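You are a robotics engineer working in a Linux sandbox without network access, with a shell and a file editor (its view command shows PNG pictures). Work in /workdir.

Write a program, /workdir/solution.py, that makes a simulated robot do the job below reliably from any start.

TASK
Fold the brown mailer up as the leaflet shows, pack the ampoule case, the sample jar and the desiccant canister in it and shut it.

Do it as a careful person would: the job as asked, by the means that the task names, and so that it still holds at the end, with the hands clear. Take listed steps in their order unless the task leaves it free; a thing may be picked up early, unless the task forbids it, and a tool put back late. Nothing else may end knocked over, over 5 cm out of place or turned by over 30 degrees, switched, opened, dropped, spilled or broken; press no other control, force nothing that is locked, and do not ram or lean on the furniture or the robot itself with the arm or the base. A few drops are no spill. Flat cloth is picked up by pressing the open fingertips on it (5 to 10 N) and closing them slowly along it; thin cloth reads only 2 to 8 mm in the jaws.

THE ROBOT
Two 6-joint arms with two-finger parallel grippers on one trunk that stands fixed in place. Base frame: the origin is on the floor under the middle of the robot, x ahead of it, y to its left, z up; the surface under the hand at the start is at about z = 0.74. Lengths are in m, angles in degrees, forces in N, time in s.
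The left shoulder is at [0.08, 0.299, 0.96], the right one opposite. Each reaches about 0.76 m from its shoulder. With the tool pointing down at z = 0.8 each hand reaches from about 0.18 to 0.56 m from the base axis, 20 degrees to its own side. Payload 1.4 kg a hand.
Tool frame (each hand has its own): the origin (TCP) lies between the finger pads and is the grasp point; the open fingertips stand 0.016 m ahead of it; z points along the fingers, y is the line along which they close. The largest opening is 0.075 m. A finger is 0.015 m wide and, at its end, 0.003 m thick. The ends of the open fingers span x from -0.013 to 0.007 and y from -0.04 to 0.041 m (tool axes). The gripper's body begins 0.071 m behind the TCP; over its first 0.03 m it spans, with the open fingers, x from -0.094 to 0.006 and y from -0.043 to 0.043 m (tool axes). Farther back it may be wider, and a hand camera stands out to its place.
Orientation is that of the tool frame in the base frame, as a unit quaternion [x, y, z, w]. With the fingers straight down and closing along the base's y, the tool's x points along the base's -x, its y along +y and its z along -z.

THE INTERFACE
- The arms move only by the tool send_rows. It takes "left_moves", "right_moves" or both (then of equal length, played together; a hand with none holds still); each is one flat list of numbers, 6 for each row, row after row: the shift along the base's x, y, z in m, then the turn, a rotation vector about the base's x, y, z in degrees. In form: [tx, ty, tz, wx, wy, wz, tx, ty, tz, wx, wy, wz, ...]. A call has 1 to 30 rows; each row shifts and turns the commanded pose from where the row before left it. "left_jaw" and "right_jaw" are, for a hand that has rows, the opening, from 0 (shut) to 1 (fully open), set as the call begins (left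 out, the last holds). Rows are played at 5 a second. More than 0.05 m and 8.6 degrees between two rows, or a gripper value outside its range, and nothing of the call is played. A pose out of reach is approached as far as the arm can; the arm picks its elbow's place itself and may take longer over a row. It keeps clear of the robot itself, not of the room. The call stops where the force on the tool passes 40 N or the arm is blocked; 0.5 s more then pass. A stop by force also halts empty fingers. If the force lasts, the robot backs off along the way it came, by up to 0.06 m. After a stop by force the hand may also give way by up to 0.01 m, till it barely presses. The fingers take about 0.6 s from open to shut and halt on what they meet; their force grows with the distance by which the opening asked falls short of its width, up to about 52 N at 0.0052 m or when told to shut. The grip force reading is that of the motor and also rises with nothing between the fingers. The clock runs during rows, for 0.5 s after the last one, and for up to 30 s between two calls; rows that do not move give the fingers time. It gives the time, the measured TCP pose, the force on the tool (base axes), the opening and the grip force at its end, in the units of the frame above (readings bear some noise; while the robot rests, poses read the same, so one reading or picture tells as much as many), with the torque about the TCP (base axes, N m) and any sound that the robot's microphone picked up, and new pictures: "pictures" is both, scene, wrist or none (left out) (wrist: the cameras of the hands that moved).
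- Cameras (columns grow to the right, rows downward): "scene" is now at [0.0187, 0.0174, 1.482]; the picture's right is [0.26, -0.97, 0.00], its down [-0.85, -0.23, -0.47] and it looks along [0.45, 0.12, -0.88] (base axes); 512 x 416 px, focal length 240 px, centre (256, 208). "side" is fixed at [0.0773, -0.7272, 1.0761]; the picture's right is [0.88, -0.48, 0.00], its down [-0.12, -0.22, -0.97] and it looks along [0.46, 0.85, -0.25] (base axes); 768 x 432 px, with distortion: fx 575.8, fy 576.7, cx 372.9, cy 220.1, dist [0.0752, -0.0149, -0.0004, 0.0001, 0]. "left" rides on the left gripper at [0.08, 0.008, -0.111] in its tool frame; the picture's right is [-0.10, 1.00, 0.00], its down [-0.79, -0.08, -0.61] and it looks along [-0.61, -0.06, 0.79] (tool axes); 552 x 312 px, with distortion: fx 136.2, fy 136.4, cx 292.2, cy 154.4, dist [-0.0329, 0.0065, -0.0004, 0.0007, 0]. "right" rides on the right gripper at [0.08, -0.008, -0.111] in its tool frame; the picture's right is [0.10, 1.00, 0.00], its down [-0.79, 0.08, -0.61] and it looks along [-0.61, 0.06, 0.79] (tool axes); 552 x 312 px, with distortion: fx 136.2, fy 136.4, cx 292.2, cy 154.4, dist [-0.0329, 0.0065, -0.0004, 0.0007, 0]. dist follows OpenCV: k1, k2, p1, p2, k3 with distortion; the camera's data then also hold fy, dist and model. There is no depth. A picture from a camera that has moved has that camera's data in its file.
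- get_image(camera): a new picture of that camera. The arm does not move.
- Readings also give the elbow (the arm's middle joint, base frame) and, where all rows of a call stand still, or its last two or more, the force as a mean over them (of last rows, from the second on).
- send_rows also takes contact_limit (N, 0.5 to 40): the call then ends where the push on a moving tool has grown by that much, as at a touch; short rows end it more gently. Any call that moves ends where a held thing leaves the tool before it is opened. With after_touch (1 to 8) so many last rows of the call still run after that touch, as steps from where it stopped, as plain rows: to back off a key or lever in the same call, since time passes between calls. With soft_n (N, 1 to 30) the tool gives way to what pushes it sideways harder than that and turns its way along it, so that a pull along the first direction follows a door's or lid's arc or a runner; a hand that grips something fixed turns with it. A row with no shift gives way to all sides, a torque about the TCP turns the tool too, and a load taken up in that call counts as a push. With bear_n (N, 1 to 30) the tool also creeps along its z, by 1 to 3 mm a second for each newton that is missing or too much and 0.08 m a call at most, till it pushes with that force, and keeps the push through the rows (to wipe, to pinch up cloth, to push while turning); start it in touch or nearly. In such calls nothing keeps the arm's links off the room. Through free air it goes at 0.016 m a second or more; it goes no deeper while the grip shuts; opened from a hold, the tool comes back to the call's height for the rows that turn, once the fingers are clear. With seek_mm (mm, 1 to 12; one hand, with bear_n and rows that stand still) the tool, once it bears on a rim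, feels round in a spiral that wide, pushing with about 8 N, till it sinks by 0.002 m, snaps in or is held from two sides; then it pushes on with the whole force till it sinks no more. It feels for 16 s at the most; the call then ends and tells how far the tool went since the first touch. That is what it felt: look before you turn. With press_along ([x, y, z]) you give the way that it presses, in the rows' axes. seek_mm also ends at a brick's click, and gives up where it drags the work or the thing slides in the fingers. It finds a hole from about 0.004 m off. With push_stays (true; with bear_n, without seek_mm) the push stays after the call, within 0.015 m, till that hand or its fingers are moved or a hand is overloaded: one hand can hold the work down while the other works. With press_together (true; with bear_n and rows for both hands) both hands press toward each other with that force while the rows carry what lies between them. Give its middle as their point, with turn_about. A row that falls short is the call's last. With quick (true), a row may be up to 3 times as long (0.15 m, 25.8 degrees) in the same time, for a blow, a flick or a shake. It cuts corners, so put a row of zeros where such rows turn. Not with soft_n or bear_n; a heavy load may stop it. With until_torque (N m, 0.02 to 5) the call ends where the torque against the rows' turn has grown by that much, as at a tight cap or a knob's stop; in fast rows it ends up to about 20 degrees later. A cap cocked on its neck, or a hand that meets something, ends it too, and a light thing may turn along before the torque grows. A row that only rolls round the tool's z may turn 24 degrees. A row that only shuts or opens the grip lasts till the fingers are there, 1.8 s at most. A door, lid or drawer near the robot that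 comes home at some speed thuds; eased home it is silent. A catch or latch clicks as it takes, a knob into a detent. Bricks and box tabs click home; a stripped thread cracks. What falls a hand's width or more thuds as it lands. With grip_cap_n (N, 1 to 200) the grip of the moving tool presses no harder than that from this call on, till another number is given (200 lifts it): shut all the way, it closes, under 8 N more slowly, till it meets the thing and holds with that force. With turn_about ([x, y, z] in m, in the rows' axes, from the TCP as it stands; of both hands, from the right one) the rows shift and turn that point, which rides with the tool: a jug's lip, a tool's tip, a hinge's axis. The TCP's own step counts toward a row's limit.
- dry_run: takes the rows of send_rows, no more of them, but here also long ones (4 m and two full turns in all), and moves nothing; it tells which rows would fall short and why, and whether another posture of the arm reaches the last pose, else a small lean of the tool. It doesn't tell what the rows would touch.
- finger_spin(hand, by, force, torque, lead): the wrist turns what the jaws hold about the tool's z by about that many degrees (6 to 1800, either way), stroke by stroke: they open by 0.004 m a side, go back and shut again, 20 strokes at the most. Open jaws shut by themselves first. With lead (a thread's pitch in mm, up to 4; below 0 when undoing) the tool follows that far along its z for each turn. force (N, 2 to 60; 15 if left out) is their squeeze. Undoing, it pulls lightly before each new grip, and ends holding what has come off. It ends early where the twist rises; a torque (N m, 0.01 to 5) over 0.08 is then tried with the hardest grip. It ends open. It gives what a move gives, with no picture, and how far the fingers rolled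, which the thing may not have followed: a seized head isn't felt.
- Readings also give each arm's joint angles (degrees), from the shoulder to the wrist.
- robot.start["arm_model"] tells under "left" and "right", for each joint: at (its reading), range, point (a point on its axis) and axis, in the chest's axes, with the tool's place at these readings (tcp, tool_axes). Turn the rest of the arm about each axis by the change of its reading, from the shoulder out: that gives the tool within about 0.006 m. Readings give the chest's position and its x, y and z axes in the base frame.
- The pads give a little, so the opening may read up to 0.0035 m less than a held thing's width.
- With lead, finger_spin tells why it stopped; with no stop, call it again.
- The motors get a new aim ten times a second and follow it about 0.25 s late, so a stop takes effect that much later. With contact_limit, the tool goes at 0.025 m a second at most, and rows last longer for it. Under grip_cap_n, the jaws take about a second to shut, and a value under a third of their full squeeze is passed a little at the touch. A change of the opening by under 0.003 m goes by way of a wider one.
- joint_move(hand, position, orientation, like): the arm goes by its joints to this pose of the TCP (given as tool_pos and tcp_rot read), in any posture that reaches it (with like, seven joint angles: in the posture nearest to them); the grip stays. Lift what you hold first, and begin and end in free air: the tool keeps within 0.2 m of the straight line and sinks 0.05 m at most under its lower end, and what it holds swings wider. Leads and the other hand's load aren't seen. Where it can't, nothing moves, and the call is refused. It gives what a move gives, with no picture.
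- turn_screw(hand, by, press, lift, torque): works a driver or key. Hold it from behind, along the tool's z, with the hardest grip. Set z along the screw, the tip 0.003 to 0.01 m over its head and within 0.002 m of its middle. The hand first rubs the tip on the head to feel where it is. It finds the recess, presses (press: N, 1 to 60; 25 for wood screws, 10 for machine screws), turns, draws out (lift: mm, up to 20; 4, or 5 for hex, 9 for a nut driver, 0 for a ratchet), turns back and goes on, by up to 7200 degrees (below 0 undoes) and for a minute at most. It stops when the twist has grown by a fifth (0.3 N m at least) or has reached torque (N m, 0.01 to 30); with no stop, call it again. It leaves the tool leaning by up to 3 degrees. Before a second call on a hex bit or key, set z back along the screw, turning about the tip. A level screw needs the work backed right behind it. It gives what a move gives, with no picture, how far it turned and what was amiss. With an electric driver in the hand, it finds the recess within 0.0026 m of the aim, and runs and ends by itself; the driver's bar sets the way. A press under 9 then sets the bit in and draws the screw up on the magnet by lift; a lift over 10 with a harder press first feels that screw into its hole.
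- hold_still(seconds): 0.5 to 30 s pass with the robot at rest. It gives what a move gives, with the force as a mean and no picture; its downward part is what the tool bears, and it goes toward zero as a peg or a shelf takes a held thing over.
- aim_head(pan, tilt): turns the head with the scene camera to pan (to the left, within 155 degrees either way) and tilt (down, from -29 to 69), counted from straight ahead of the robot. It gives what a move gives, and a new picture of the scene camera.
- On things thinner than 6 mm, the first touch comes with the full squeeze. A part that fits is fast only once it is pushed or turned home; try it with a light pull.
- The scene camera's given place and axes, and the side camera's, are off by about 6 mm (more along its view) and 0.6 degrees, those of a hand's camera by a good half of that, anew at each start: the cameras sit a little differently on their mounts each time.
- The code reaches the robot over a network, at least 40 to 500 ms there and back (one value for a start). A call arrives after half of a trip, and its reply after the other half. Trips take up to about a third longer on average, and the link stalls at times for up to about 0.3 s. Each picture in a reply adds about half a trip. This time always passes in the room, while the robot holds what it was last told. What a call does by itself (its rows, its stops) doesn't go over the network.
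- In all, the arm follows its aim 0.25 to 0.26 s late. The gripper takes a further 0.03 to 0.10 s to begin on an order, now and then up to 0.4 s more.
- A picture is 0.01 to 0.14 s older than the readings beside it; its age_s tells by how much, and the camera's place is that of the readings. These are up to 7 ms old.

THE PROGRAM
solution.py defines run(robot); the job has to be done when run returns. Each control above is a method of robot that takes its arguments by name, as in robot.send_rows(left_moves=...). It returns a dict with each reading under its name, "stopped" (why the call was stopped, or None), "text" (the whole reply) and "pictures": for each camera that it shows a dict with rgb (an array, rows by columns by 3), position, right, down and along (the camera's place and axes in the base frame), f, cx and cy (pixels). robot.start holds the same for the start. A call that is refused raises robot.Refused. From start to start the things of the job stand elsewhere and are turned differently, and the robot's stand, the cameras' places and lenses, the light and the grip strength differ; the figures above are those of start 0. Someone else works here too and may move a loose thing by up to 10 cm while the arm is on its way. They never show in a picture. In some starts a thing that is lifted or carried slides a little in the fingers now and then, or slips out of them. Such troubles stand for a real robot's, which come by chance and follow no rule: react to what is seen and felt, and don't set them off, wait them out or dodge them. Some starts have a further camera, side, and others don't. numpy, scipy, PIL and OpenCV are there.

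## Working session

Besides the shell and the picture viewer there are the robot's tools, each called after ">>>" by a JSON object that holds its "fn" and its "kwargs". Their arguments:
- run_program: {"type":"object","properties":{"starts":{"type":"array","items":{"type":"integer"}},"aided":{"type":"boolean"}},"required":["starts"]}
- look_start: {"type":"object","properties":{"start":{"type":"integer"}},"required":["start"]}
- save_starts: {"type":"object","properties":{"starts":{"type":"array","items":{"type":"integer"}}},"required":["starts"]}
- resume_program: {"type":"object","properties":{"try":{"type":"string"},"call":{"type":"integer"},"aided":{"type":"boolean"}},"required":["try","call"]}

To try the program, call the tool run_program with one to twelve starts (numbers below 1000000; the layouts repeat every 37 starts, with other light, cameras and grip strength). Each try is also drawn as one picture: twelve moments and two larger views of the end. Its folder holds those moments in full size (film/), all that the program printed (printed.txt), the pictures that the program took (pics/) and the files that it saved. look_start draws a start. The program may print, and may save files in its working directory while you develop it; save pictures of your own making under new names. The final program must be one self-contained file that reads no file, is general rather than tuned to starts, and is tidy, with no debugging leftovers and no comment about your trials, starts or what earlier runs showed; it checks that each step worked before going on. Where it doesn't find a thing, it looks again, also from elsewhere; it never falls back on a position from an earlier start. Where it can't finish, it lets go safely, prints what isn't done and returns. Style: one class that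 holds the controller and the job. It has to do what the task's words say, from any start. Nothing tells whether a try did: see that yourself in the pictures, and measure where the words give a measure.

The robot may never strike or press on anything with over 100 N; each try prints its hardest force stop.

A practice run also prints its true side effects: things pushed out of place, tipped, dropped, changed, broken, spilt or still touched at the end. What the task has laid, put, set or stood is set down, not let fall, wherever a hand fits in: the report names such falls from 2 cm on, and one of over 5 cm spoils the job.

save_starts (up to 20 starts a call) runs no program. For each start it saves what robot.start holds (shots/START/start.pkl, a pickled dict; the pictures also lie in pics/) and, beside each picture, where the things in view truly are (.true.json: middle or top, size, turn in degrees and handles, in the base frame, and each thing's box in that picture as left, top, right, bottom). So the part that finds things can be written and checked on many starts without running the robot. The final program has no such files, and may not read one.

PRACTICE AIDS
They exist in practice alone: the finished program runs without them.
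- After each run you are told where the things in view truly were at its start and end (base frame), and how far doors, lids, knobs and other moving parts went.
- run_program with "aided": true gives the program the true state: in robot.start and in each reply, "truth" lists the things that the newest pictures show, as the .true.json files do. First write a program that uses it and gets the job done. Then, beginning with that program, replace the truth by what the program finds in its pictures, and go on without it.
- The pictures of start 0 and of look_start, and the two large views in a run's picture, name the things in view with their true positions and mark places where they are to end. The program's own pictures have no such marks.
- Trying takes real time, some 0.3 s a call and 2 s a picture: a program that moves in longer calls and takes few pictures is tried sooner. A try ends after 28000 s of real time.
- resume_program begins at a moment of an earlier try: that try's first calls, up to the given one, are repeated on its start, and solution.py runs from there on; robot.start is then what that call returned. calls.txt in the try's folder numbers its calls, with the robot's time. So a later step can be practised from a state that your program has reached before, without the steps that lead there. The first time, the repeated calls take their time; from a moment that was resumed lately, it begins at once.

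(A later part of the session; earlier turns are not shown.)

```bash
cd /workdir; cat p5.py; cat exp.py; cat dev.py; cat solution.py
```

```text
    # ------------------------------------------------------------ getting ready

    def survey(self):
        """Find the blank and the things, get to know the arms, and choose where to work."""
        self.park(HANDS)
        self.now = self.robot.aim_head(pan=0, tilt=62)
        self.search(self.shoot('scene'))
        self.inspect(cameras=['scene'], spread=14)
        self.calibrate()
        self.look_round(THINGS)
        self.inspect()
        self.map_bench([self.shoot(camera) for camera in CAMERAS])
        self.choose_places()

    def calibrate(self):
        """Learn each arm's errors by looking at its own fingers and at the blank, in several postures."""
        looks = dict.fromkeys(HANDS, 0)
        for aside, height, heading, pitch, lean, gap in 2 * POSTURES:
            x, y = np.clip(apply(self.box(), MIDDLE)[:2], (370, -20), (440, 100))
            self.fly({h: pose((x, y + aside * SIDE[h], TABLE + height), attitude(-heading * SIDE[h], pitch, -lean * SIDE[h]))
                      for h in HANDS}, 60, gap, pictures='both')
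            if not self.fit_card(self.shoot('scene')):
                self.inspect(cameras=['scene'])
            for hand in HANDS:
                picture = self.shoot(hand)
                self.fit_fingers(picture)
                looks[hand] += self.fit_card(picture)
            if min(looks.values()) >= 3:
                return
        raise RuntimeError("the hands' cameras do not make out the blank")

    def look_round(self, names):
        """Look for things all over the bench: with the head, and then with the hands from place to place."""
        self.park(HANDS, pictures='both')
        scores = {name: self.find(name, [self.shoot('scene')]) for name in names}
        for x, y, heading in OUTLOOKS:
            unsure = [name for name in names if scores[name] < SURE]
            if unsure:
                self.fly({h: pose((x, y * SIDE[h], TABLE + 200), attitude(heading * SIDE[h])) for h in HANDS}, 200, pictures='both')
                pictures = [self.shoot(camera) for camera in CAMERAS]
                scores.update({name: self.find(name, pictures, to_beat=scores[name]) for name in unsure})
        for name in names:
            if scores[name] <= LIKELY:
                raise RuntimeError(f'the {name} is nowhere to be seen')

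    def locate(self, name):
        """Find a thing again, first about where it was."""
        if self.find(name, [self.shoot(camera) for camera in CAMERAS], self.things[name]) <= LIKELY:
            self.look_round([name])

    def lack(self, chart, frames, points, wanted):
        """By how much a chart falls short of what is wanted, at the worst of these points in any of these frames."""
        return max(wanted - self.charted(chart, [apply(frame, points) for frame in frames]).min(), 0)

    def elbow_room(self, spheres):
        return (self.charted(self.room, spheres) - spheres[:, 3]).min()

    def sliding(self, goal):
        """Frames on the blank's way to a place: it is shifted first, and then turned about its middle."""
        start, end = self.box() @ pose(MIDDLE), on_table(goal) @ pose(MIDDLE)
        shift = (end - start)[:3, 3]
        between = shifted(start, shift)
        frames = [blend(start, between, t) for t in np.linspace(0, 1, int(norm(shift) / 40) + 2)]
        frames += [blend(between, end, t) for t in np.linspace(0, 1, int(norm(rotvec(end @ inv(start))) / 12) + 2)[1:]]
        return [frame @ pose(-MIDDLE) for frame in frames]

    def choose_places(self):
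        """Choose where the mailer is to lie across for its walls, and where straight for all the rest."""
        outline = CORNERS[:, :3]

        def across(place):
            frames, turn = [on_table(place)], wrap(self.x[BOX][2] - place[2])
            turning = [frames[0] @ about(MIDDLE, (0, 0, angle)) for angle in np.linspace(0, turn, 9)]
            tips = [(hand, frames[0] @ pose(*on_line(v, z, lean)))
                    for hand, v, z, lean in (('left', -130, 40, -52), ('right', 290, 15, 55))]
            arms = np.vstack([self.spheres(*tip)[:-12] for tip in tips])
            hard = sum(not self.reaches(hand, shifted(tip, (0, 0, z))) for hand, tip in tips for z in (0, 50))
            return (3 * self.lack(self.room, turning, outline, 8) + 2 * max(30 - self.elbow_room(arms), 0)
                    + 3 * self.lack(self.footing, frames, patch(-60, 60, -125, 290), 25)
                    + abs(place - (405, 95, 180)) @ (0.3, 0.1, 2) + 300 * hard)

        def straight(place):
            frames = [on_table(place)]
            return (3 * self.lack(self.room, frames, patch(-220, 220, -60, 170), 10)
                    + self.lack(self.room, frames, patch(-340, 340, -60, 130), 0)
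                    + 3 * self.lack(self.footing, frames, patch(-150, 150, -70, 60), 20)
                    + abs(place - (422, 55, -90)) @ (0.5, 0.2, 0))

        self.across = min(np.array(list(itertools.product(range(360, 446, 12), range(-40, 181, 20), range(156, 189, 8)))), key=across)
        self.straight = min(np.array([(x, y, -90) for x in range(410, 451, 6) for y in range(-35, 111, 15) if x + y / 2 > 420]),
                            key=straight)
        turning = [blend(on_table(self.across), on_table(self.straight), t) for t in np.linspace(0, 1, 9)]
        self.keep_free((self.sliding(self.across), outline), (turning, patch(-218, 218, -55, 55)),
                       (turning[:1], patch(-65, 60, -210, 390)), (turning[-1:], patch(-245, 245, -110, 110)),
                       (turning[-1:], patch(-170, 170, -200, 180)))

    def keep_free(self, *areas):
        """Chart how far each spot is from the areas that the work needs; each is some frames and points in them."""
        used, corner = np.zeros(self.room.shape, np.uint8), np.subtract(*BENCH[:2])
        for frames, points in areas:
            for frame in frames:
                spots = (apply(frame, points)[:, :2] - corner) / BENCH[2]
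                cv2.fillConvexPoly(used, cv2.convexHull(np.round(spots[:, ::-1]).astype(np.int32)), 1)
        self.spare = signed_distance(used)

    def lay_out(self):
        self.until('laying out the blank', lambda: self.is_at(self.across, 16, 5), self.slide, self.look, 7)

    def slide(self):
        """Press on the flat blank with both hands and take it toward its place, as far as they can follow it."""
        def pressing(hand, point):
            pitch = 28 * ramp(stretch(hand, point), 420, 620) - 22 * ramp(-point[0], -320, -260)
            tip = pose(point + (0, 0, CARD + 7 * abs(sind(pitch))), attitude(bearing(hand, point), pitch))
            fine = self.charted(self.footing, [point])[0] > 15 and self.reaches(hand, tip, 25) and self.reaches(hand, shifted(tip, (0, 0, 45)))
            return (tip, self.spheres(hand, tip)) if fine else None

        frames = self.sliding(self.across)
        ways = {h: [[pressing(h, apply(frame, (*spot, 0))) for frame in frames] for spot in SPOTS] for h in HANDS}
        options = []
        for left, right in itertools.product(*ways.values()):
            good = [bool(a and b) and norm((a[0] - b[0])[:3, 3]) > 150 and apart(a[1], b[1]) > 40 for a, b in zip(left, right)]
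            count = (good + [False]).index(False)
            if count > 1:
                upright = min(-tip[2, 2] for tip, _ in left[:count] + right[:count])
                abreast = min((left[i][0] - right[i][0])[1, 3] for i in (0, count - 1))
                options.append((count + upright + min(abreast, 220) / 100, count, dict(left=left, right=right)))
        if not options:
            raise RuntimeError('the blank is out of reach')
        _, count, ways = max(options, key=lambda option: option[0])
        self.drag({h: [tip for tip, _ in ways[h][:count]] for h in HANDS})

    def drag(self, tips):
        """Press with both hands and take them along together, pulling as hard as the bench's friction needs."""
        down = np.array((0, 0, -5.0))

        def pulling(a, b):
            shift = (b - a)[:3, 3] * (1, 1, 0)
            return [(blend(a, b, t), down + 3 * shift / (norm(shift) + 1)) for t in (1 / 3, 2 / 3, 1)]

        def between_tips():
            left, right = (self.tip(h)[:2, 3] for h in HANDS)
            return on_table((*(left + right) / 2, atand(*(left - right)[::-1])))

        self.fly({h: shifted(tips[h][0], (0, 0, 45)) for h in HANDS}, 70, jaw=0)
        self.move({h: [(shifted(tips[h][0], (0, 0, 8)), FREE), (tips[h][0], FREE), (tips[h][0], down)] for h in HANDS}, 15)
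        held = inv(between_tips()) @ self.box()
        self.move({h: sum(map(pulling, tips[h], tips[h][1:]), []) for h in HANDS}, rest=1, again=0)
        for _ in range(3):
            lag = {h: (tips[h][-1] - self.tip(h))[:3, 3] * (1, 1, 0) for h in HANDS}
            if max(map(norm, lag.values())) > 6:
                self.move({h: [(tips[h][-1], self.aim[h][1] + 0.13 * lag[h])] for h in HANDS}, rest=1, again=0)
        self.assume_at(between_tips() @ held)
        self.move({h: [(tips[h][-1], down), (tips[h][-1], FREE), (shifted(tips[h][-1], (0, 0, 45)), FREE)] for h in HANDS})

    # ------------------------------------------------------------ handling the things

    def grasp(self, name, place, hand, pitch, any_way=False, spare=20):
        """The cost and the pose of the best way for a hand to hold a thing that stands at a place."""
        length, width = THINGS[name][:2]
        ahead, best = bearing(hand, place), (np.inf, None)
        others = np.vstack([self.card()] + [(*p[:2], TABLE + 8, THINGS[n][0] / 2) for n, p in self.things.items() if n != name])
        for heading in place[2] + np.array((0, 180)) if length > width and not any_way else ahead + np.arange(-90, 91, 30):
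            tip = on_table((*place[:2], heading)) @ holding(pitch)
            if self.reaches(hand, tip, spare) and self.reaches(hand, hovering(tip), spare):
                spheres = self.spheres(hand, tip, width + 28)[:-12]
                room = min(apart(spheres, others) + 15, self.elbow_room(spheres))
                cost = abs(wrap(heading - ahead)) / 15 + abs(pitch - PITCH) + stretch(hand, place) / 50 + max(25 - room, 0)
                best = min(best, (cost, tip), key=lambda option: option[0])
        return best

    def packing_hand(self, name, place):
        """The hand that can take a thing from there straight into the mailer, if one can."""
        cost, hand = min((self.grasp(name, place, hand, PITCH)[0], hand) for hand in HANDS)
        return hand if np.isfinite(cost) else None

    def take(self, name, hand, pitch):
        """Look at a thing from close by, and grip it."""
        place, width = self.things[name], THINGS[name][1]
        self.park(sorted(self.adrift | {OTHER[hand]}))
        self.fly({hand: hovering(self.grasp(name, place, hand, pitch)[1])}, 110, width + 28, pictures='wrist')
        seen = self.find(name, [self.shoot(hand)], place) > LIKELY
        tip = self.grasp(name, self.things[name], hand, pitch, spare=6)[1]
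        if not seen or tip is None or norm(self.things[name][:2] - place[:2]) > 25:
            raise RuntimeError(f'the {name} is not where it was')
        place = self.things[name]
        self.move({hand: [(shifted(tip, (0, 0, 38)), FREE)]}, 15, rest=1, pictures='wrist')
        self.find(name, [self.shoot(hand)], place, SURE)
        if norm(self.things[name][:2] - place[:2]) > 12:
            raise RuntimeError(f'the {name} has moved')
        self.move({hand: [(tip, FREE)]}, 15)
        self.grip([hand], 0, 7, grip_cap_n=25)
        self.check_hold(name, hand)

    def check_hold(self, name, hand):
        if not -6 < self.gap(hand) - THINGS[name][1] < 4:
            raise RuntimeError(f'the {name} is not in the fingers')

    def set_down(self, name, hand, tip, height):
        """Carry the held thing at that height, stand it down where the pose says, and leave it."""
        self.fly({hand: shifted(tip, (0, 0, 25))}, height, again=0)
        self.check_hold(name, hand)
        self.move({hand: [(tip, FREE), (tip, np.array((0, 0, -3.0)))]}, 8, rest=2, again=0)
        self.things[name] = self.put[name] = standing(tip)
        self.move({hand: [(tip, FREE)]})
        self.grip([hand], THINGS[name][1] + 16, grip_cap_n=200)
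        self.move({hand: [(shifted(tip, (0, 0, height)), FREE), (shifted(hovering(tip), (0, 0, height - 40)), FREE)]}, 25, pictures='both')

    def is_aside(self, name):
        """Whether a thing is out of the way of the work and in easy reach, or as nearly so as it could be put."""
        place = self.things[name]
        return (self.charted(self.spare, [place])[0] > THINGS[name][0] / 2 + 6 and min(stretch(h, place) for h in HANDS) < 610
                or name in self.put and norm(place[:2] - self.put[name][:2]) < 15)

    def set_aside(self, name):
        """Move a thing to the nearest free spot, if possible one from which it can be packed."""
        place, half = self.things[name], THINGS[name][0] / 2
        spots = cells(*BENCH[:2], 16).reshape(-1, 2)
        others = np.array([p[:2] for n, p in self.things.items() if n != name])
        lacks = ((self.charted(self.spare, spots), half + 18, 1.5), (self.charted(self.room, spots), 60, 1),
                 (self.charted(self.footing, spots), half + 25, 2), (cdist(spots, others).min(1), half + 60, 1), (spots[:, 0], 305, 0.5))
        crowding = sum(weight * (wanted - values).clip(0) for values, wanted, weight in lacks)
        ways = sorted((self.grasp(name, place, h, pitch)[0], h, pitch) for h in HANDS for pitch in PITCHES)
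        for _, hand, pitch in [option for option in ways if np.isfinite(option[0])]:
            far = stretch(hand, spots)
            cost = crowding + 0.2 * (far - 490).clip(0) + 2 * (far - 590).clip(0) + norm(spots - place[:2], axis=1) / 30
            options = [(cost[i], *self.grasp(name, spots[i], hand, pitch, True)) for i in np.argsort(cost)[:25]]
            tip = min(options, key=lambda option: option[0] + option[1])[2]
            if tip is not None:
                self.take(name, hand, pitch)
                return self.set_down(name, hand, tip, 40)
        raise RuntimeError(f'the {name} cannot be reached')

    def clear_bench(self):
        for name in THINGS:
            self.until(f'setting the {name} aside', lambda: self.is_aside(name), lambda: self.set_aside(name),
                       lambda: self.locate(name), 4)
        self.look()

    def is_inside(self, name):
        return (abs(apply(inv(self.box()), (*self.things[name][:2], 0))[:2]) < (70, 40)).all()

    def stow(self, name):
        """Carry a thing low to the mailer's side, lift it over, and stand it in its place."""
        hand, (u, v) = self.packing_hand(name, self.things[name]), THINGS[name][3]
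        if not hand:
            return self.set_aside(name)
        self.take(name, hand, PITCH)
        beside, inside = (self.box() @ pose(point, rot((0, 0, 90))) @ holding(PITCH)
                          for point in ((-175 * SIDE[hand], v, 35), (u, v, CARD)))
        self.fly({hand: beside}, 40, again=0)
        self.set_down(name, hand, inside, 85)

    def pack(self):
        self.keep_free(([self.box()], patch(-170, 170, -200, 180)))
        for name in THINGS:
            self.until(f'packing the {name}', lambda: self.is_inside(name), lambda: self.stow(name),
                       lambda: self.locate(name), 5)
        self.look()

from dev import *
class Exp(Dev):
    only=None
class Back(Dev):
    only=[3]
class Lid(Dev):
    def work(s):
        s.pinched=s.creased=False; s.look(); s.straight=s.x[BOX].copy(); s.fold_wings(); s.shut_lid()
class Lock(Dev):
    def work(s):
        s.look(); s.straight=s.x[BOX].copy()
        for h in HANDS[::-1]: s.until('lock',lambda:h in s.locked,lambda:s.lock_side(h),lambda:s.look_at_side(h),1)
    def grip(s,hands,*a,**k): super().grip(hands,*a,**k); s.say('   ff',s.now[hands[0]+'_finger_force'])
RESUME=[('runs/066_start32/st58.pkl',Back),('runs/066_start0/st289.pkl',Lid),('runs/066_start12/st201.pkl',Lock)]
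import os,sys,pickle,time,traceback,re,numpy as np,cv2
from job import *
import job
np.set_printoptions(precision=1,suppress=True,linewidth=220)
TN={'front wall':'front','back wall':'back','lid':'lid','tuck flap':'tuck'}
for h in HANDS: TN.update({h+' front ear':h+' front ear',h+' back ear':h+' back ear',h+' lid wing':h+' wing',h+' outer wall':h+' outer',h+' wall top':h+' rim',h+' inner wall':h+' inner'})
I=lambda v:','.join('%d'%round(a) for a in v)
def short(n): w=n.split(); return n if len(w)==1 else w[0][0].upper()+(''.join(a[0] for a in w[1:]) if len(w)>2 else w[1][:3])
def truth_of(T):
    A={};B=None;C={}
    for t in T:
        if t['name']=='brown mailer': B=np.array([t['centre'][0]*1e3,t['centre'][1]*1e3,t['yaw'],t['tilt']])
        elif t['name'] in THINGS: C[t['name']]=np.r_[np.array(t['centre'])*1e3-(0,0,740),t['yaw'],t['tilt']]
        elif 'now' in t and t['name'][13:] in TN: A[TN[t['name'][13:]]]=t['now']
    for t in T:
        w=t['name'].split()[-2:]
        if w[-1]=='ear' and w[0] not in A and B is not None:
            a=np.array(t['axis'])*np.sign(t['axis'][2]+1e-9)
            if a[2]>.03: A[w[0]]=atand(a[2],(a@rot((0,0,B[2])))[1]*(1 if w[0]=='back' else -1))
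    return B,A,C
def overlay(P,pic,k=2,x=None):
    im=cv2.resize(np.ascontiguousarray(pic['rgb'][...,::-1]),None,fx=k,fy=k,interpolation=cv2.INTER_CUBIC)
    for p in P.card_edges(pic,P.x if x is None else x)[0]: cv2.circle(im,tuple(np.round((p+0.5)*k-0.5).astype(int).tolist()),1,(255,0,255),-1)
    return im
SKIP=('go','both','hop','fly','move','<lambda>','press','release','bend','park','stand_by','look','grip','pinch','send','wait','<listcomp>','<genexpr>','shoot','until')
def caller():
    f=sys._getframe(2); via=''
    while f.f_code.co_name in SKIP:
        if f.f_code.co_name in('press','release','bend','park','stand_by','fly','pinch'): via=f.f_code.co_name
        f=f.f_back
    return f.f_code.co_name+('/'+via if via else '')
class Tap:
    def __init__(s,r,n=0): s.r=r; s.start=r.start; s.log=[]; s.n=n; s.Refused=getattr(r,'Refused',Exception); s.truth=r.start.get('truth',[])
    def __getattr__(s,name):
        def f(**k):
            r=getattr(s.r,name)(**k); s.n+=name!='dry_run'; s.log.append((s.n,name,k,{a:b for a,b in r.items() if a!='pictures'}))
            if r.get('truth'): s.truth=r['truth']
            return r
        return f
class Stop(Exception): pass
class Dev(Packer):
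    only=None; stop=None
    def __init__(s,robot,state=None):
        if state: s.robot=Tap(robot); s.now=robot.start
        else: super().__init__(Tap(robot)); s.true={}; s.shown={}
        s.f=open('out.txt','w'); s.data=[]; s.cpu=time.process_time()
        if state:
            d=pickle.load(open(state,'rb')); s.robot.n=d.pop('n'); last=d.pop('last'); s.pressed=set(); s.__dict__.update(d); s.shown={}
            for h in HANDS:
                new=s.read(h); s.now=last; old=s.read(h); s.now=robot.start
                if norm((new-old)[:3,3])>2:
                    dq=inverse(h,new)[0]-inverse(h,old)[0]; s.sent[h]=forward(h,inverse(h,s.sent[h])[0]+dq)[0]; s.angles[h]=s.angles[h]+dq; s.aim[h]=(s.tip(h),s.aim[h][1]); s.say('RESYNC',h,I((new-old)[:3,3]))
        job.print=s.shout
    def shout(s,*a): s.say('!!',*a); print(*a)
    def state(s): return dict({k:v for k,v in s.__dict__.items() if k not in('robot','now','f','data','cpu')},n=s.robot.n,last={k:v for k,v in s.now.items() if k!='pictures'})
    def save(s): pickle.dump(s.state(),open('st%d.pkl'%s.robot.n,'wb'))
    def say(s,*a): print(*a,file=s.f,flush=True)
    def tr(s):
        B,A,C=truth_of(s.robot.truth); s.true.update(A)
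        A={short(k):'%.0f'%(round(v)+0) for k,v in sorted(A.items())}
        if B is not None: A['M']='%d,%d,%d/%d'%tuple(B)
        for k,v in C.items(): A[k.split()[1][:3]]='%d,%d,%d,%d/%d'%tuple(v)
        out=' '.join(k+'='+v for k,v in A.items() if s.shown.get(k,'0')!=v); s.shown.update(A); return out
    def send(s,rows,jaws,**o):
        why=super().send(rows,jaws,**o)
        if why: s.say(s.robot.n,'STOP',caller(),why[:170])
        for l in s.now['text'].split('\n'):
            if any(w in l for w in('heard','short by','meet')): s.say(s.robot.n,'  ',l[:150])
        return why
    def move(s,paths,*a,**o):
        w=caller(); B=inv(s.box())
        try: super().move(paths,*a,**o)
        finally:
            free=w.split('/')[-1] in('park','stand_by','fly','release'); t=s.tr()
            e={h:(B@s.tip(h)-B@paths[h][-1][0])[:3,3] for h in paths}
            if not free or t or max(map(norm,e.values()))>8:
                s.say(s.robot.n,w,*['%s %s e%s F%s%s'%(h[0].upper(),I((B@s.tip(h))[:3,3]),I(e[h]),I(s.effort(h)),' g%.0f'%s.gap(h) if s.gap(h)>.5 else '') for h in paths],t)
    def grip(s,hands,gap,*a,**o):
        w=caller()
        try: super().grip(hands,gap,*a,**o)
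        finally: s.say(s.robot.n,w,'grip',*['%.1f'%s.gap(h) for h in hands],s.tr())
    def keep(s,kind,pics,**k):
        B,A,C=truth_of(s.robot.truth); s.true.update(A)
        s.data.append(dict(kind=kind,n=s.robot.n,pics=[{a:b for a,b in p.items() if a not in('tone','brown','light')} for p in pics],x=s.x.copy(),cov=s.cov.copy(),mount=s.mount,B=B,true=dict(s.true),fresh=set(A),C=C,things=dict(s.things),now={a:b for a,b in s.now.items() if a!='pictures'},**k))
    def inspect(s,*guesses,cameras=CAMERAS,spread=4):
        doubts=list(dict.fromkeys(k for g in guesses for k in g))
        s.keep('inspect',[s.shoot(c) for c in cameras],doubts=doubts,guesses=guesses,spread=spread); s.fits=[]; t=time.process_time()
        try: super().inspect(*guesses,cameras=cameras,spread=spread)
        finally:
            B,A,C=truth_of(s.robot.truth)
            s.say(s.robot.n,'SEE',I(s.x[BOX]),'' if B is None else 'err '+I(np.r_[s.x[BOX][:2]-B[:2],wrap(s.x[BOX][2]-B[2])]),*['%s=%.0f%s'%(short(k),s.crease(k),'(%.0f)'%A[k] if k in A else '') for k in doubts],*s.fits,'%.1fs'%(time.process_time()-t),s.tr()); s.fits=None
    def fit_card(s,p):
        s.last_fit=(0,0,0)
        if s.__dict__.get('fits') is None: s.keep('fit',[p])
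        ok=super().fit_card(p); t=p['name'][0]+':%d/%d/%d'%s.last_fit+'!'*(not ok)
        if s.__dict__.get('fits') is None: s.say(s.robot.n,'fit',t,I(s.x[BOX]))
        else: s.fits.append(t)
        return ok
    def search(s,*a,**k): super().search(*a,**k); s.say(s.robot.n,'SEARCH',I(s.x[BOX]))
    def spot(s,*a): r=super().spot(*a); s.scores.append('%s%.2f'%(a[0]['name'][0],r[0])); return r
    def find(s,name,pictures,near=None,to_beat=LIKELY):
        s.keep('find',pictures,name=name,near=near); s.scores=[]; r=super().find(name,pictures,near,to_beat); ok=r>to_beat; C=truth_of(s.robot.truth)[2]
        s.say(s.robot.n,'find',name.split()[1],*s.scores,*([I(s.things[name])] if ok else ['NOT']),*(['err',I(np.r_[s.things[name][:2]-C[name][:2],(s.things[name][2]-C[name][3]+90)%180-90 if 'case' in name else []])] if ok and name in C else [])); return r
    def settle(s,hands):
        a=s.adrift&set(hands); super().settle(hands)
        if a: s.say(s.robot.n,'settle',*[h[0]+' '+I((s.read(h)-s.sent[h])[:3,3]) for h in a],s.now['stopped'] or '')
    def choose_places(s): super().choose_places(); s.say('PLACES',s.across,s.straight)
    def until(s,what,done,step,check,tries=3):
        def go():
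            s.save(); s.say('--',what,'call',s.robot.n,'t=%.0f cpu=%.0f'%(s.now['time'],time.process_time()-s.cpu))
            if s.stop and s.stop in what: raise Stop
            step()
        super().until(what,done,go,check,tries)
    def stages(s):
        def wrapped(i,f):
            def g(): s.save(); s.say('== stage',i,'call',s.robot.n,'t=%.0f'%s.now['time']); f()
            return g
        return [(n,wrapped(i,f)) for i,(n,f) in enumerate(super().stages()) if s.only is None or i in s.only]
    def done(s):
        s.save(); s.say('END call',s.robot.n,'t=%.0f cpu=%.0f'%(s.now['time'],time.process_time()-s.cpu),s.tr()); s.f.close()
        pickle.dump(s.robot.log,open('log.pkl','wb')); pickle.dump(s.data,open('data.pkl','wb'))
def revive(d,cls=Packer):
    """a Packer in the state of a kept record, and its pictures"""
    P=cls.__new__(cls); P.x=d['x'].copy(); P.cov=d['cov'].copy(); P.mount=d['mount']; P.things=dict(d['things']); P.now=dict(d['now'],pictures={p['name']:p for p in d['pics']})
    P.tip=lambda h:P.tool(h,inverse(h,P.read(h))[0],P.x)@TIP
    return P,[P.shoot(p['name']) for p in d['pics']]
import os,sys; os.environ['OMP_NUM_THREADS']=os.environ['OPENBLAS_NUM_THREADS']='1'; sys.path.insert(0,'/workdir')
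import traceback,pickle
import dev,exp
def run(robot):
    cls,state=exp.Exp,None
    if robot.start['time']>1:
        def far(c):
            l=pickle.load(open('/workdir/'+c[0],'rb'))['last']
            return abs(l['time']-robot.start['time'])/100+sum(abs(a-b)*20 for h in dev.HANDS for a,b in zip(l[h+'_tool_pos'],robot.start[h+'_tool_pos']))
        state,cls=min(exp.RESUME,key=far); state='/workdir/'+state
    P=cls(robot,state)
    try: P.work()
    except dev.Stop: pass
    except Exception: P.say(traceback.format_exc()[-900:])
    P.done()
```

```bash
cd /workdir; grep -n "def tuck_in" -A 42 old/job_066.py; cat lg.sh; ls runs | tail -20
```

```text
1690:    def tuck_in(self):
1691-        """Squeeze the tuck against the wings, lead it in behind the front wall and press the lid shut."""
1692-        def rolled(lean):
1693-            return rot((lean, 0, 0)) @ attitude(180, 32)
1694-
1695-        def on_tuck(lid, tuck, lean, gap, extra=None, down=0):
1696-            flap, cover = (self.frame(name, {'lid': lid, 'tuck': tuck}) for name in ('tuck', 'lid'))
1697-            point = apply(flap, (10, 251.8, 0))
1698-            to_hinge = apply(cover, (10, 112.2, 1.5)) - point
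1699-            to_hinge /= norm(to_hinge)
1700-            push = 0 if extra is None else 5 * ramp(tuck, 50, 100) / (to_hinge @ flap[:3, 2]) + extra
1701-            return point + rot((lean, 0, 0))[:, 1] * gap / 2, rolled(lean), push * to_hinge + down * cover[:3, 2]
1702-
1703-        def on_lid(lid, lean, gap, push):
1704-            cover = self.frame('lid', {'lid': lid})
1705-            return apply(cover, (10, 181.8, 0)) - rot((lean, 0, 0))[:, 1] * gap / 2, rolled(lean), push * cover[:3, 2]
1706-
1707-        self.hold_rim()
1708-        lid, tuck = self.crease('lid'), self.crease('tuck')
1709-        point, matrix, _ = on_tuck(lid, tuck, 8, 56)
1710-        self.hop('right', point + (0, 0, 14), matrix, 185, jaw=56)
1711-        self.go('right', [(point, matrix)] + [on_tuck(a, b, 8, 56, 0.5) for a, b in
1712-                                              np.linspace((lid, tuck), (max(lid, 36), 112), 5)[1:]], 8, braced=True)
1713-        self.go('right', [on_tuck(40, 112, 8, 44, 1)], 6, jaw=44, braced=True)
1714-        self.grip(['right'], 0, 7, grip_cap_n=8)
1715-        gap = self.gap('right')
1716-        if gap < 20:
1717-            raise RuntimeError('the fingers slipped off the tuck')
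1718-        self.go('right', [on_tuck(45, 114, 12, gap), on_tuck(55, 114, 22, gap, down=1), on_tuck(68, 114, 34, gap, down=2)],
1719-                8, braced=True)
1720-        gap += 6
1721-        self.go('right', [on_lid(70, 28, gap, 3)], 8, jaw=gap, grip_cap_n=200, braced=True)
1722-        self.go('right', [on_lid(74, 16, gap, 3.5), on_lid(80, 6, gap, 4)], 8, braced=True)
1723-        self.go('right', [on_lid(87, -3, gap, 5), on_lid(87, -3, gap, 9)], 6, braced=True, rest=20)
1724-        self.release(['right'], 70)
1725-        self.expect({'lid': 91, 'tuck': 88})
1726-
1727-    def shut_lid(self):
1728-        def step():
1729-            if self.crease('tuck') > 35:
1730-                self.tuck_in()
1731-            elif self.crease('lid') > 10:
1732-                self.fold_tuck()
# lg.sh RUN START FROM TO
awk -v a=${3:-0} -v b=${4:-9999} '{n=$1+0; if(n>0)c=n; if(c>=a&&c<=b)print}' runs/$1_start$2/out.txt | grep -v " fit \|let_go grip" | sed 's/stopped in row/row/; s/the force on the tool passed its limit at//; s/(the readings are from after the stop)//; s/; the commanded pose is now.*//' | cut -c1-${W:-200}
063_start32
063_start6
064_start0
064_start12
064_start16
064_start23
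064_start3
064_start32
065_start23
066_start0
066_start12
066_start16
066_start23
066_start3
066_start32
067_start32
068_start12
069_start0
070_start12
071_start0
```

```bash
cd /workdir; for s in 3 23 0; do echo "=== $s"; grep -n -A60 "shutting the lid call" runs/066_start$s/out.txt | grep -E "tuck_in|SEE|--" | head -16 | cut -c1-170; done; echo ==== 071; grep -E "tuck_in|SEE|--|fold_tuck|STOP|!!" runs/071*/out.txt | cut -c1-190 | tail -75
```

```text
=== 3
346:-- shutting the lid call 341 t=863 cpu=97
353-350 SEE 455,35,-90 err -12,2,1 lid=49(51) tuck=10(1) s:343/382/386 l:27/47/285 r:235/322/345 3.3s 
354:-- shutting the lid call 350 t=893 cpu=101
363-359 SEE 457,34,-90 err -11,1,0 lid=14(21) tuck=60(49) s:382/412/418 l:23/44/323 r:267/319/402 3.4s 
364:-- shutting the lid call 359 t=917 cpu=105
365-360 tuck_in/fly R 9,23,187 e-1,-4,-4 F1,0,1 g57 lid=22 tuck=50
366-361 tuck_in R 12,-1,117 e2,-4,-5 F0,5,-3 g57 lid=46 tuck=104
367-362 tuck_in R 13,-7,108 e3,0,-7 F1,4,-2 g44 lid=51 tuck=112 cas=466,-9,12,-1/0
368-363 tuck_in grip 39.9 lid=49 tuck=116
369-364 tuck_in R 10,-28,76 e0,-3,-1 F-1,1,-4 g35 back=85 lid=77 M=468,32,-90/0
370-365 tuck_in R 11,-32,70 e1,-3,-5 F1,-2,-2 g45 lid=81 tuck=94
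371-366 tuck_in R 10,-35,65 e0,1,-7 F2,-3,0 g46 front=87 lid=91 tuck=87
372-367 tuck_in R 9,-36,61 e-1,1,-7 F2,-3,-4 g46 lid=97 tuck=82
373-368 tuck_in/release R 9,-38,137 e-1,-1,0 F0,0,0 g46 back=86
376-370 SEE 457,32,-90 err -11,0,0 lid=94 tuck=80 s:326/372/372 l:254/315/394 r:240/345/392 3.2s 
=== 23
408:-- shutting the lid call 415 t=1037 cpu=105
414-424 SEE 465,-29,-90 err -5,5,1 lid=51(52) tuck=3(1) s:332/368/390 l:59/107/257 r:232/262/350 3.2s 
415:-- shutting the lid call 424 t=1068 cpu=109
424-433 SEE 468,-30,-90 err -2,4,1 lid=11(20) tuck=47(50) s:373/429/450 l:134/181/310 r:254/311/412 3.5s 
425:-- shutting the lid call 433 t=1093 cpu=113
426-434 tuck_in/fly R 7,36,197 e-3,1,-4 F1,0,1 g56 cas=472,-69,12,0/0
427-435 tuck_in R 12,1,118 e2,0,-2 F-1,5,-4 g56 lid=49 tuck=103 cas=473,-69,12,0/0 can=446,-25,11,-40/0
428-436 tuck_in R 12,-5,109 e2,3,-4 F-1,5,-4 g44 lid=53 tuck=109 M=471,-34,-90/0 cas=473,-69,12,1/0
429-437 tuck_in grip 34.3 lid=51 tuck=116 cas=473,-70,12,1/0
430-438 tuck_in R 9,-27,74 e-1,2,0 F0,-2,-2 g32 back=85 lid=77 tuck=115
431-439 tuck_in R 11,-30,69 e1,-2,-7 F1,-2,0 g40 back=86 lid=81 tuck=95
432-440 tuck_in R 11,-33,64 e1,1,-8 F1,-2,0 g40 lid=92 tuck=87
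433-441 tuck_in R 11,-33,61 e1,2,-5 F1,-2,-7 g40 lid=96 tuck=82
435-444 SEE 470,-32,-90 err -1,3,0 lid=95 tuck=81 s:343/391/391 l:273/318/404 r:310/330/396 2.3s 
=== 0
322:-- shutting the lid call 314 t=772 cpu=96
328-323 SEE 444,53,-93 err 2,3,0 lid=52(50) tuck=-2(1) s:335/369/380 l:80/140/274 r:186/229/305 3.3s 
329:-- shutting the lid call 323 t=800 cpu=101
337-332 SEE 447,52,-92 err 5,2,1 lid=10(19) tuck=47(51) s:374/398/409 l:132/166/318 r:225/306/399 2.9s 
338:-- shutting the lid call 332 t=824 cpu=104
339-333 tuck_in/fly R 9,34,207 e-1,-2,5 F-1,1,-1 g56 M=442,49,-93/0
340-334 tuck_in R 15,2,123 e5,1,3 F-2,5,-5 g57 lid=49 tuck=97
341-335 tuck_in R 15,-9,110 e5,0,-4 F-1,6,-4 g44 lid=56 tuck=103 M=443,49,-93/0 cas=436,7,12,-6/0
342-336 tuck_in grip 28.4 Lrim=82 lid=53 tuck=116 M=443,49,-92/0 cas=436,7,12,-5/0
343-337 STOP tuck_in stopped in row 7 (right hand): the held thing left the tool; the commanded pose is now the measured one
344-338 tuck_in L -84,-8,60 e6,2,-4 F-1,-1,-28 back=84 Lbe=90 Lfe=90 lid=84 tuck=63 M=444,47,-93/0 cas=437,4,12,-5/0 jar=460,82,15,-44/0 can=416,56,11,82/0
345-339 tuck_in R 9,-41,71 e-1,-11,-1 F-1,3,-4 lid=90 tuck=44
346-339 tuck_in R 9,-41,71 e-1,-11,-1 F-1,3,-4 
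347-340 tuck_in R 7,-36,72 e-3,-10,-6 F1,1,-3 g34 Lbe=91 tuck=47 can=416,55,11,82/0
348-341 tuck_in R 8,-38,70 e-2,-7,-2 F0,1,-5 g34 tuck=46
349-342 tuck_in R 9,-37,69 e-1,-5,3 F0,0,-10 g34 lid=93 tuck=21
==== 071
290 SEE 447,107,-90 err 5,3,0 s:272/295/353 l:181/199/352 r:150/166/383 1.9s 
-- the wings call 290 t=700 cpu=2
300 SEE 447,105,-90 err 5,2,0 Lwin=54(55) Rwin=62(55) lid=-47(-48) s:283/305/349 l:112/127/353 r:171/193/388 2.0s 
-- the wings call 300 t=729 cpu=5
308 SEE 448,111,-90 err 5,2,1 Lwin=104(100) Rwin=104(99) lid=-48(-48) s:354/376/413 l:148/165/353 r:162/197/392 2.1s 
-- creasing the lid call 308 t=752 cpu=8
317 SEE 445,112,-90 err 3,3,1 lid=51(51) s:328/356/384 l:78/143/273 r:201/235/339 1.4s 
-- shutting the lid call 317 t=781 cpu=10
319 fold_tuck R 30,-50,144 e2,-2,1 F-2,3,-2 g50 
320 fold_tuck/pinch grip 2.3 tuck=0
321 fold_tuck R 27,61,163 e-1,-3,2 F-1,2,0 g2 back=83 Lbe=91 lid=-11 tuck=100 M=443,109,-90/1 jar=451,90,16,-44/1 can=405,62,13,76/1
322 fold_tuck R 27,8,174 e-1,-4,-1 F-2,3,-1 g2 lid=19 tuck=52 M=443,109,-90/0 jar=451,90,15,-44/0 can=405,62,11,76/0
323 fold_tuck grip 50.4 lid=18
324 fold_tuck R 28,-40,192 e0,-2,1 F-1,2,0 g50 
326 SEE 447,111,-90 err 4,2,0 lid=19(18) tuck=54(52) s:377/397/417 l:152/191/325 r:273/287/407 2.0s 
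327 tuck_in/fly R 5,36,211 e0,0,15 F-1,1,-2 g56 M=443,108,-90/0
328 tuck_in R 6,14,141 e1,-1,12 F-2,7,-8 g57 lid=49 tuck=85 jar=451,89,15,-44/0
329 tuck_in R 12,28,123 e7,23,1 F0,1,-2 g44 lid=54 tuck=52 M=444,108,-90/0 jar=452,89,15,-44/0 can=407,61,11,77/0
330 tuck_in grip 28.3 lid=50
331 tuck_in R 14,28,121 e9,28,2 F0,-1,-1 g36 back=84 lid=52
332 tuck_in R 15,8,101 e10,26,12 F-1,0,-2 g36 lid=75
333 tuck_in R 13,6,89 e8,26,13 F-1,0,-2 g36 lid=84
334 tuck_in R 9,-33,69 e4,-10,-9 F0,0,-2 g37 back=89 lid=86 tuck=43
335 tuck_in R 8,-36,70 e3,-10,-4 F1,-1,-7 g36 lid=88 tuck=33
336 tuck_in/release R 49,-23,131 e0,-1,3 F0,0,0 g37 lid=54 tuck=42
337 tuck_in/release L -89,-6,95 e1,3,1 F0,0,-3 Lbe=90
338 SEE 448,110,-90 err 4,2,0 lid=54(54) tuck=44(42) s:324/348/394 l:152/182/308 r:206/221/319 2.2s 
-- shutting the lid call 338 t=833 cpu=15
341 fold_tuck/fly R 31,-103,136 e3,-1,-4 F-1,1,0 g71 can=407,60,11,77/0
342 fold_tuck R 28,-56,131 e0,0,2 F-1,1,0 g71 
343 fold_tuck/pinch grip 2.0 back=87 lid=50 tuck=30 M=444,107,-90/0
344 fold_tuck R 26,60,160 e-2,-6,0 F-2,5,-1 g2 lid=-18 tuck=103 M=444,107,-89/0 can=408,60,11,78/0
345 fold_tuck R 27,13,177 e-1,-1,2 F-1,1,-1 g2 lid=10 tuck=58
346 fold_tuck grip 50.3 tuck=56
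347 fold_tuck R 27,-38,194 e-1,-2,2 F-1,2,-1 g50 
349 SEE 447,110,-89 err 3,3,0 lid=12(10) tuck=47(56) s:361/385/419 l:134/179/323 r:278/287/411 1.8s 
350 tuck_in/fly R 9,39,204 e4,-6,1 F2,-1,1 g56 jar=452,88,15,-43/0
351 tuck_in R 15,-4,121 e10,-14,-5 F-3,8,-7 g57 Lbe=91 lid=57 tuck=80
352 tuck_in R 11,18,119 e6,18,0 F0,2,-2 g44 back=83 lid=62 tuck=56 M=448,107,-86/0 jar=456,88,15,-41/0 can=415,58,11,81/0
353 tuck_in grip 28.3 lid=56
354 tuck_in R 12,23,118 e7,28,2 F0,0,-1 g36 back=84 lid=58
355 tuck_in R 14,6,97 e9,27,12 F0,-1,-1 g36 lid=78
356 tuck_in R 14,2,88 e9,25,17 F-2,1,-3 g36 lid=84
357 tuck_in R 7,-35,68 e2,-8,-7 F1,-1,-2 g36 back=87 lid=88 tuck=46
358 tuck_in R 6,-36,70 e1,-8,-2 F0,-1,-8 g36 lid=90 tuck=28
359 tuck_in/release R 52,-27,127 e3,-1,1 F0,0,0 g36 lid=56 tuck=45
360 tuck_in/release L -88,-7,92 e2,1,-2 F-1,0,-1 Lbe=90 M=448,106,-86/0 jar=456,88,15,-42/0 can=415,57,11,81/0
361 SEE 453,109,-87 err 5,3,-1 lid=55(56) tuck=48(45) s:350/366/395 l:176/192/297 r:198/215/316 1.8s 
-- shutting the lid call 361 t=892 cpu=20
365 fold_tuck R 28,-54,132 e0,-1,2 F-1,2,0 g75 
366 fold_tuck/pinch grip 2.1 back=83 lid=53 tuck=31
367 fold_tuck R 26,66,158 e-2,-4,-2 F-2,4,-1 g2 lid=-18 tuck=104 M=449,106,-86/0 can=416,57,11,81/0
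368 fold_tuck R 26,16,178 e-2,-3,2 F-2,3,-2 g2 lid=11 tuck=59
369 fold_tuck grip 49.7 
370 fold_tuck R 27,-31,193 e-1,1,-1 F0,0,0 g50 
372 SEE 449,107,-86 err 0,1,0 lid=13(11) tuck=48(59) s:365/398/427 l:137/169/332 r:255/295/417 1.9s 
373 tuck_in/fly R 13,40,204 e8,-12,1 F0,0,-1 g56 
374 tuck_in R 25,29,111 e20,13,-17 F-1,0,1 g56 back=84 lid=20 Rbe=90 tuck=62
375 tuck_in R 25,32,114 e20,28,-8 F-1,-1,0 g44 Lbe=91 lid=16 tuck=63 M=448,105,-87/0 jar=456,87,15,-42/0 can=415,57,11,81/0
376 tuck_in grip 43.4 tuck=64
377 tuck_in R 25,31,113 e20,24,-7 F-2,0,0 g52 Lrim=82 lid=15 tuck=66
378 tuck_in R 26,14,98 e21,25,5 F-3,1,-2 g52 lid=35
379 tuck_in R 25,14,93 e20,27,14 F-4,1,-4 g52 lid=37 tuck=72
380 tuck_in R 16,15,102 e11,46,25 F-2,-8,-3 g52 back=91 lid=16 tuck=80 M=446,105,-88/0 jar=454,86,15,-42/0 can=413,57,11,80/0
381 tuck_in R 16,20,103 e11,53,29 F-2,-9,-7 g52 lid=9 tuck=89
382 STOP tuck_in/release stopped in row 5 (left hand): the force on the tool passed its limit at 40 N (the readings are from after the stop); the commanded pose is now the measured one
382 tuck_in/release R 45,-23,117 e-4,7,-11 F0,0,0 g51 Lbe=90 lid=-3 tuck=64 M=390,72,-92/0 cas=414,-43,9,1/0 jar=374,49,16,-45/0 can=351,25,12,73/0
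!! Setback with shutting the lid: stopped in row 5 (left hand): the force on the tool passed its limit at 40 N (the readings are from after the stop); the commanded pose is now the measured 
392 SEE 398,75,89 err 7,4,-179 lid=47(-0) tuck=44(54) s:259/312/336 l:161/211/304 r:133/181/287 4.0s 
-- shutting the lid call 392 t=955 cpu=28
!! Setback with shutting the lid: the left hand fell short of its aim
```

```bash
cd /workdir; cat > t30.py <<'E'
from dev import *
import sys
run,a,b=sys.argv[1],int(sys.argv[2]),int(sys.argv[3])
L=pickle.load(open(f'runs/{run}/log.pkl','rb'))
for n,name,k,r in L:
    if a<=n<=b:
        print(n,name,len(k.get('right_moves',[]))//6,np.array(r['right_joint angles']),np.array(r['right_tool_pos'])*1000,np.array(r['right_force']),[l[:200] for l in r['text'].split('\n') if 'short' in l or 'limit' in l or 'slow' in l])
E
python t30.py 071_start0 324 329; python t30.py 071_start0 348 352;  python t30.py 071_start0 371 375; python t30.py 066_start3 359 367; python t30.py 066_start0 332 337
```

```text
324 send_rows 2 [ 56.9  21.4   0.  127.9 -37.5 105.5 -71.4] [401.1  68.3 929.6] [ 4.5  3.5 -1.9] []
325 send_rows 15 [ 31.2  48.4   0.   41.9  84.1  83.8 -30.6] [446.  -71.3 949.6] [5.1 3.9 1.6] []
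348 send_rows 15 [ 30.7  49.6   0.   40.   84.7  83.7 -31.1] [451.  -72.9 948.3] [-0.6  0.8  0.4] []
371 send_rows 15 [ 30.4  50.4   0.   38.7  86.3  83.4 -31.3] [449.7 -75.7 948.5] [-4.5 -1.7 -1.4] []Traceback (most recent call last):
  File "/workdir/t30.py", line 7, in <module>
    print(n,name,len(k.get('right_moves',[]))//6,np.array(r['right_joint angles']),np.array(r['right_tool_pos'])*1000,np.array(r['right_force']),[l[:200] for l in r['text'].split('\n') if 'short' in l or 'limit' in l or 'slow' in l])
                                                          ~^^^^^^^^^^^^^^^^^^^^^^
KeyError: 'right_joint angles'
Traceback (most recent call last):
  File "/workdir/t30.py", line 7, in <module>
    print(n,name,len(k.get('right_moves',[]))//6,np.array(r['right_joint angles']),np.array(r['right_tool_pos'])*1000,np.array(r['right_force']),[l[:200] for l in r['text'].split('\n') if 'short' in l or 'limit' in l or 'slow' in l])
                                                          ~^^^^^^^^^^^^^^^^^^^^^^
KeyError: 'right_joint angles'
Traceback (most recent call last):
  File "/workdir/t30.py", line 7, in <module>
    print(n,name,len(k.get('right_moves',[]))//6,np.array(r['right_joint angles']),np.array(r['right_tool_pos'])*1000,np.array(r['right_force']),[l[:200] for l in r['text'].split('\n') if 'short' in l or 'limit' in l or 'slow' in l])
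                                                          ~^^^^^^^^^^^^^^^^^^^^^^
KeyError: 'right_joint angles'
Traceback (most recent call last):
  File "/workdir/t30.py", line 7, in <module>
    print(n,name,len(k.get('right_moves',[]))//6,np.array(r['right_joint angles']),np.array(r['right_tool_pos'])*1000,np.array(r['right_force']),[l[:200] for l in r['text'].split('\n') if 'short' in l or 'limit' in l or 'slow' in l])
                                                          ~^^^^^^^^^^^^^^^^^^^^^^
KeyError: 'right_joint angles'
Traceback (most recent call last):
  File "/workdir/t30.py", line 7, in <module>
    print(n,name,len(k.get('right_moves',[]))//6,np.array(r['right_joint angles']),np.array(r['right_tool_pos'])*1000,np.array(r['right_force']),[l[:200] for l in r['text'].split('\n') if 'short' in l or 'limit' in l or 'slow' in l])
                                                          ~^^^^^^^^^^^^^^^^^^^^^^
KeyError: 'right_joint angles'
```

```bash
cd /workdir; sed -i "s/if a<=n<=b:/if a<=n<=b and 'right_joint angles' in r:/" t30.py
python t30.py 071_start0 324 329; python t30.py 071_start0 348 352;  python t30.py 071_start0 371 375; python t30.py 066_start3 359 367; python t30.py 066_start0 332 337
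```

```text
324 send_rows 2 [ 56.9  21.4   0.  127.9 -37.5 105.5 -71.4] [401.1  68.3 929.6] [ 4.5  3.5 -1.9] []
325 send_rows 15 [ 31.2  48.4   0.   41.9  84.1  83.8 -30.6] [446.  -71.3 949.6] [5.1 3.9 1.6] []
327 send_rows 14 [ 37.7  53.9   0.   35.4  60.8  63.3 -49.5] [484.4  84.9 958.2] [2.7 1.7 1.8] []
328 send_rows 11 [ 38.8  47.2   0.   63.6  39.6  63.2 -47.5] [463.8  84.2 887.4] [-0.8  3.2  7.4] []
329 send_rows 2 [ 39.   46.8   0.   68.3  33.2  67.6 -47.5] [474.5  78.7 870.8] [6.9 5.8 2. ] []
348 send_rows 15 [ 30.7  49.6   0.   40.   84.7  83.7 -31.1] [451.  -72.9 948.3] [-0.6  0.8  0.4] []
350 send_rows 14 [ 37.   56.8   0.   30.9  63.6  62.5 -51.2] [489.8  81.9 952.8] [-2.9 -2.9  0.6] []
351 send_rows 13 [ 39.   47.4   0.   65.9  41.2  62.7 -48.6] [448.9  75.6 870.7] [-3.4 -0.1  4.9] []
352 send_rows 2 [ 39.3  46.2   0.   70.1  32.7  66.6 -48.3] [466.9  79.  867.5] [2.1 2.4 1.6] []
371 send_rows 15 [ 30.4  50.4   0.   38.7  86.3  83.4 -31.3] [449.7 -75.7 948.5] [-4.5 -1.7 -1.4] []
373 send_rows 10 [ 35.9  58.9   0.   26.9  66.9  60.5 -54.8] [493.5  76.1 952.8] [4.1 1.4 0.1] []
374 send_rows 13 [ 37.1  50.5   0.   62.4  40.6  65.2 -53.6] [480.9  65.6 861.1] [-0.3 -1.1  0.4] []
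375 send_rows 2 [ 37.2  48.7   0.   66.   36.8  66.2 -54.1] [483.5  65.6 862.9] [7.9 3.8 1.1] []
360 send_rows 14 [ 34.2  43.2   0.   55.   55.3  69.1 -54.5] [489.4  23.3 948.9] [8.7 5.4 3.6] []
361 send_rows 12 [ 35.5  39.2   0.   78.1  35.7  69.8 -52.5] [467.5  20.8 877.6] [-4.  -0.8  4.3] []
362 send_rows 2 [ 36.   38.1   0.   82.   32.2  70.2 -52. ] [461.6  20.7 869.4] [3.8 3.1 2.7] []
363 send_rows 7 [ 36.1  37.8   0.   82.5  31.4  70.7 -52.1] [463.   20.8 870.8] [-0.3  0.5  1.6] []
364 send_rows 7 [ 45.1  28.7   0.  118.1 -14.2  89.2 -54.4] [430.5  24.4 838.1] [ 0.6 -0.2  3. ] []
365 send_rows 1 [ 43.6  29.6   0.  113.7  -6.   84.8 -52.6] [428.2  23.6 832. ] [-0.2 -0.7  2.6] []
366 send_rows 4 [ 38.4  37.8   0.   93.2  21.6  70.6 -49.9] [431.1  24.4 825.1] [-2.3 -1.8  2.3] []
367 send_rows 23 [ 36.7  43.8   0.   82.9  33.2  65.5 -50. ] [431.   24.1 817.6] [-1.5 -1.2  9.6] []
333 send_rows 14 [ 34.2  46.6   0.   46.3  63.9  67.9 -52.7] [481.3  23.  956.5] [7.3 3.8 2.2] []
334 send_rows 14 [ 36.2  39.1   0.   78.2  39.2  69.  -50.4] [449.2  18.7 873.1] [-5.2 -1.2  4.9] []
335 send_rows 2 [ 36.9  38.7   0.   81.7  36.6  69.3 -49.6] [439.   19.7 860.7] [1.2 1.9 2. ] []
336 send_rows 7 [ 37.2  37.9   0.   82.5  35.7  70.2 -49.4] [439.8  19.4 863.4] [-0.7  0.3  3.6] []
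337 send_rows 7 [ 45.1  29.6   0.  109.3   5.9  82.3 -50. ] [402.6  27.7 829.6] [-4.1 -3.6  1. ] []
```

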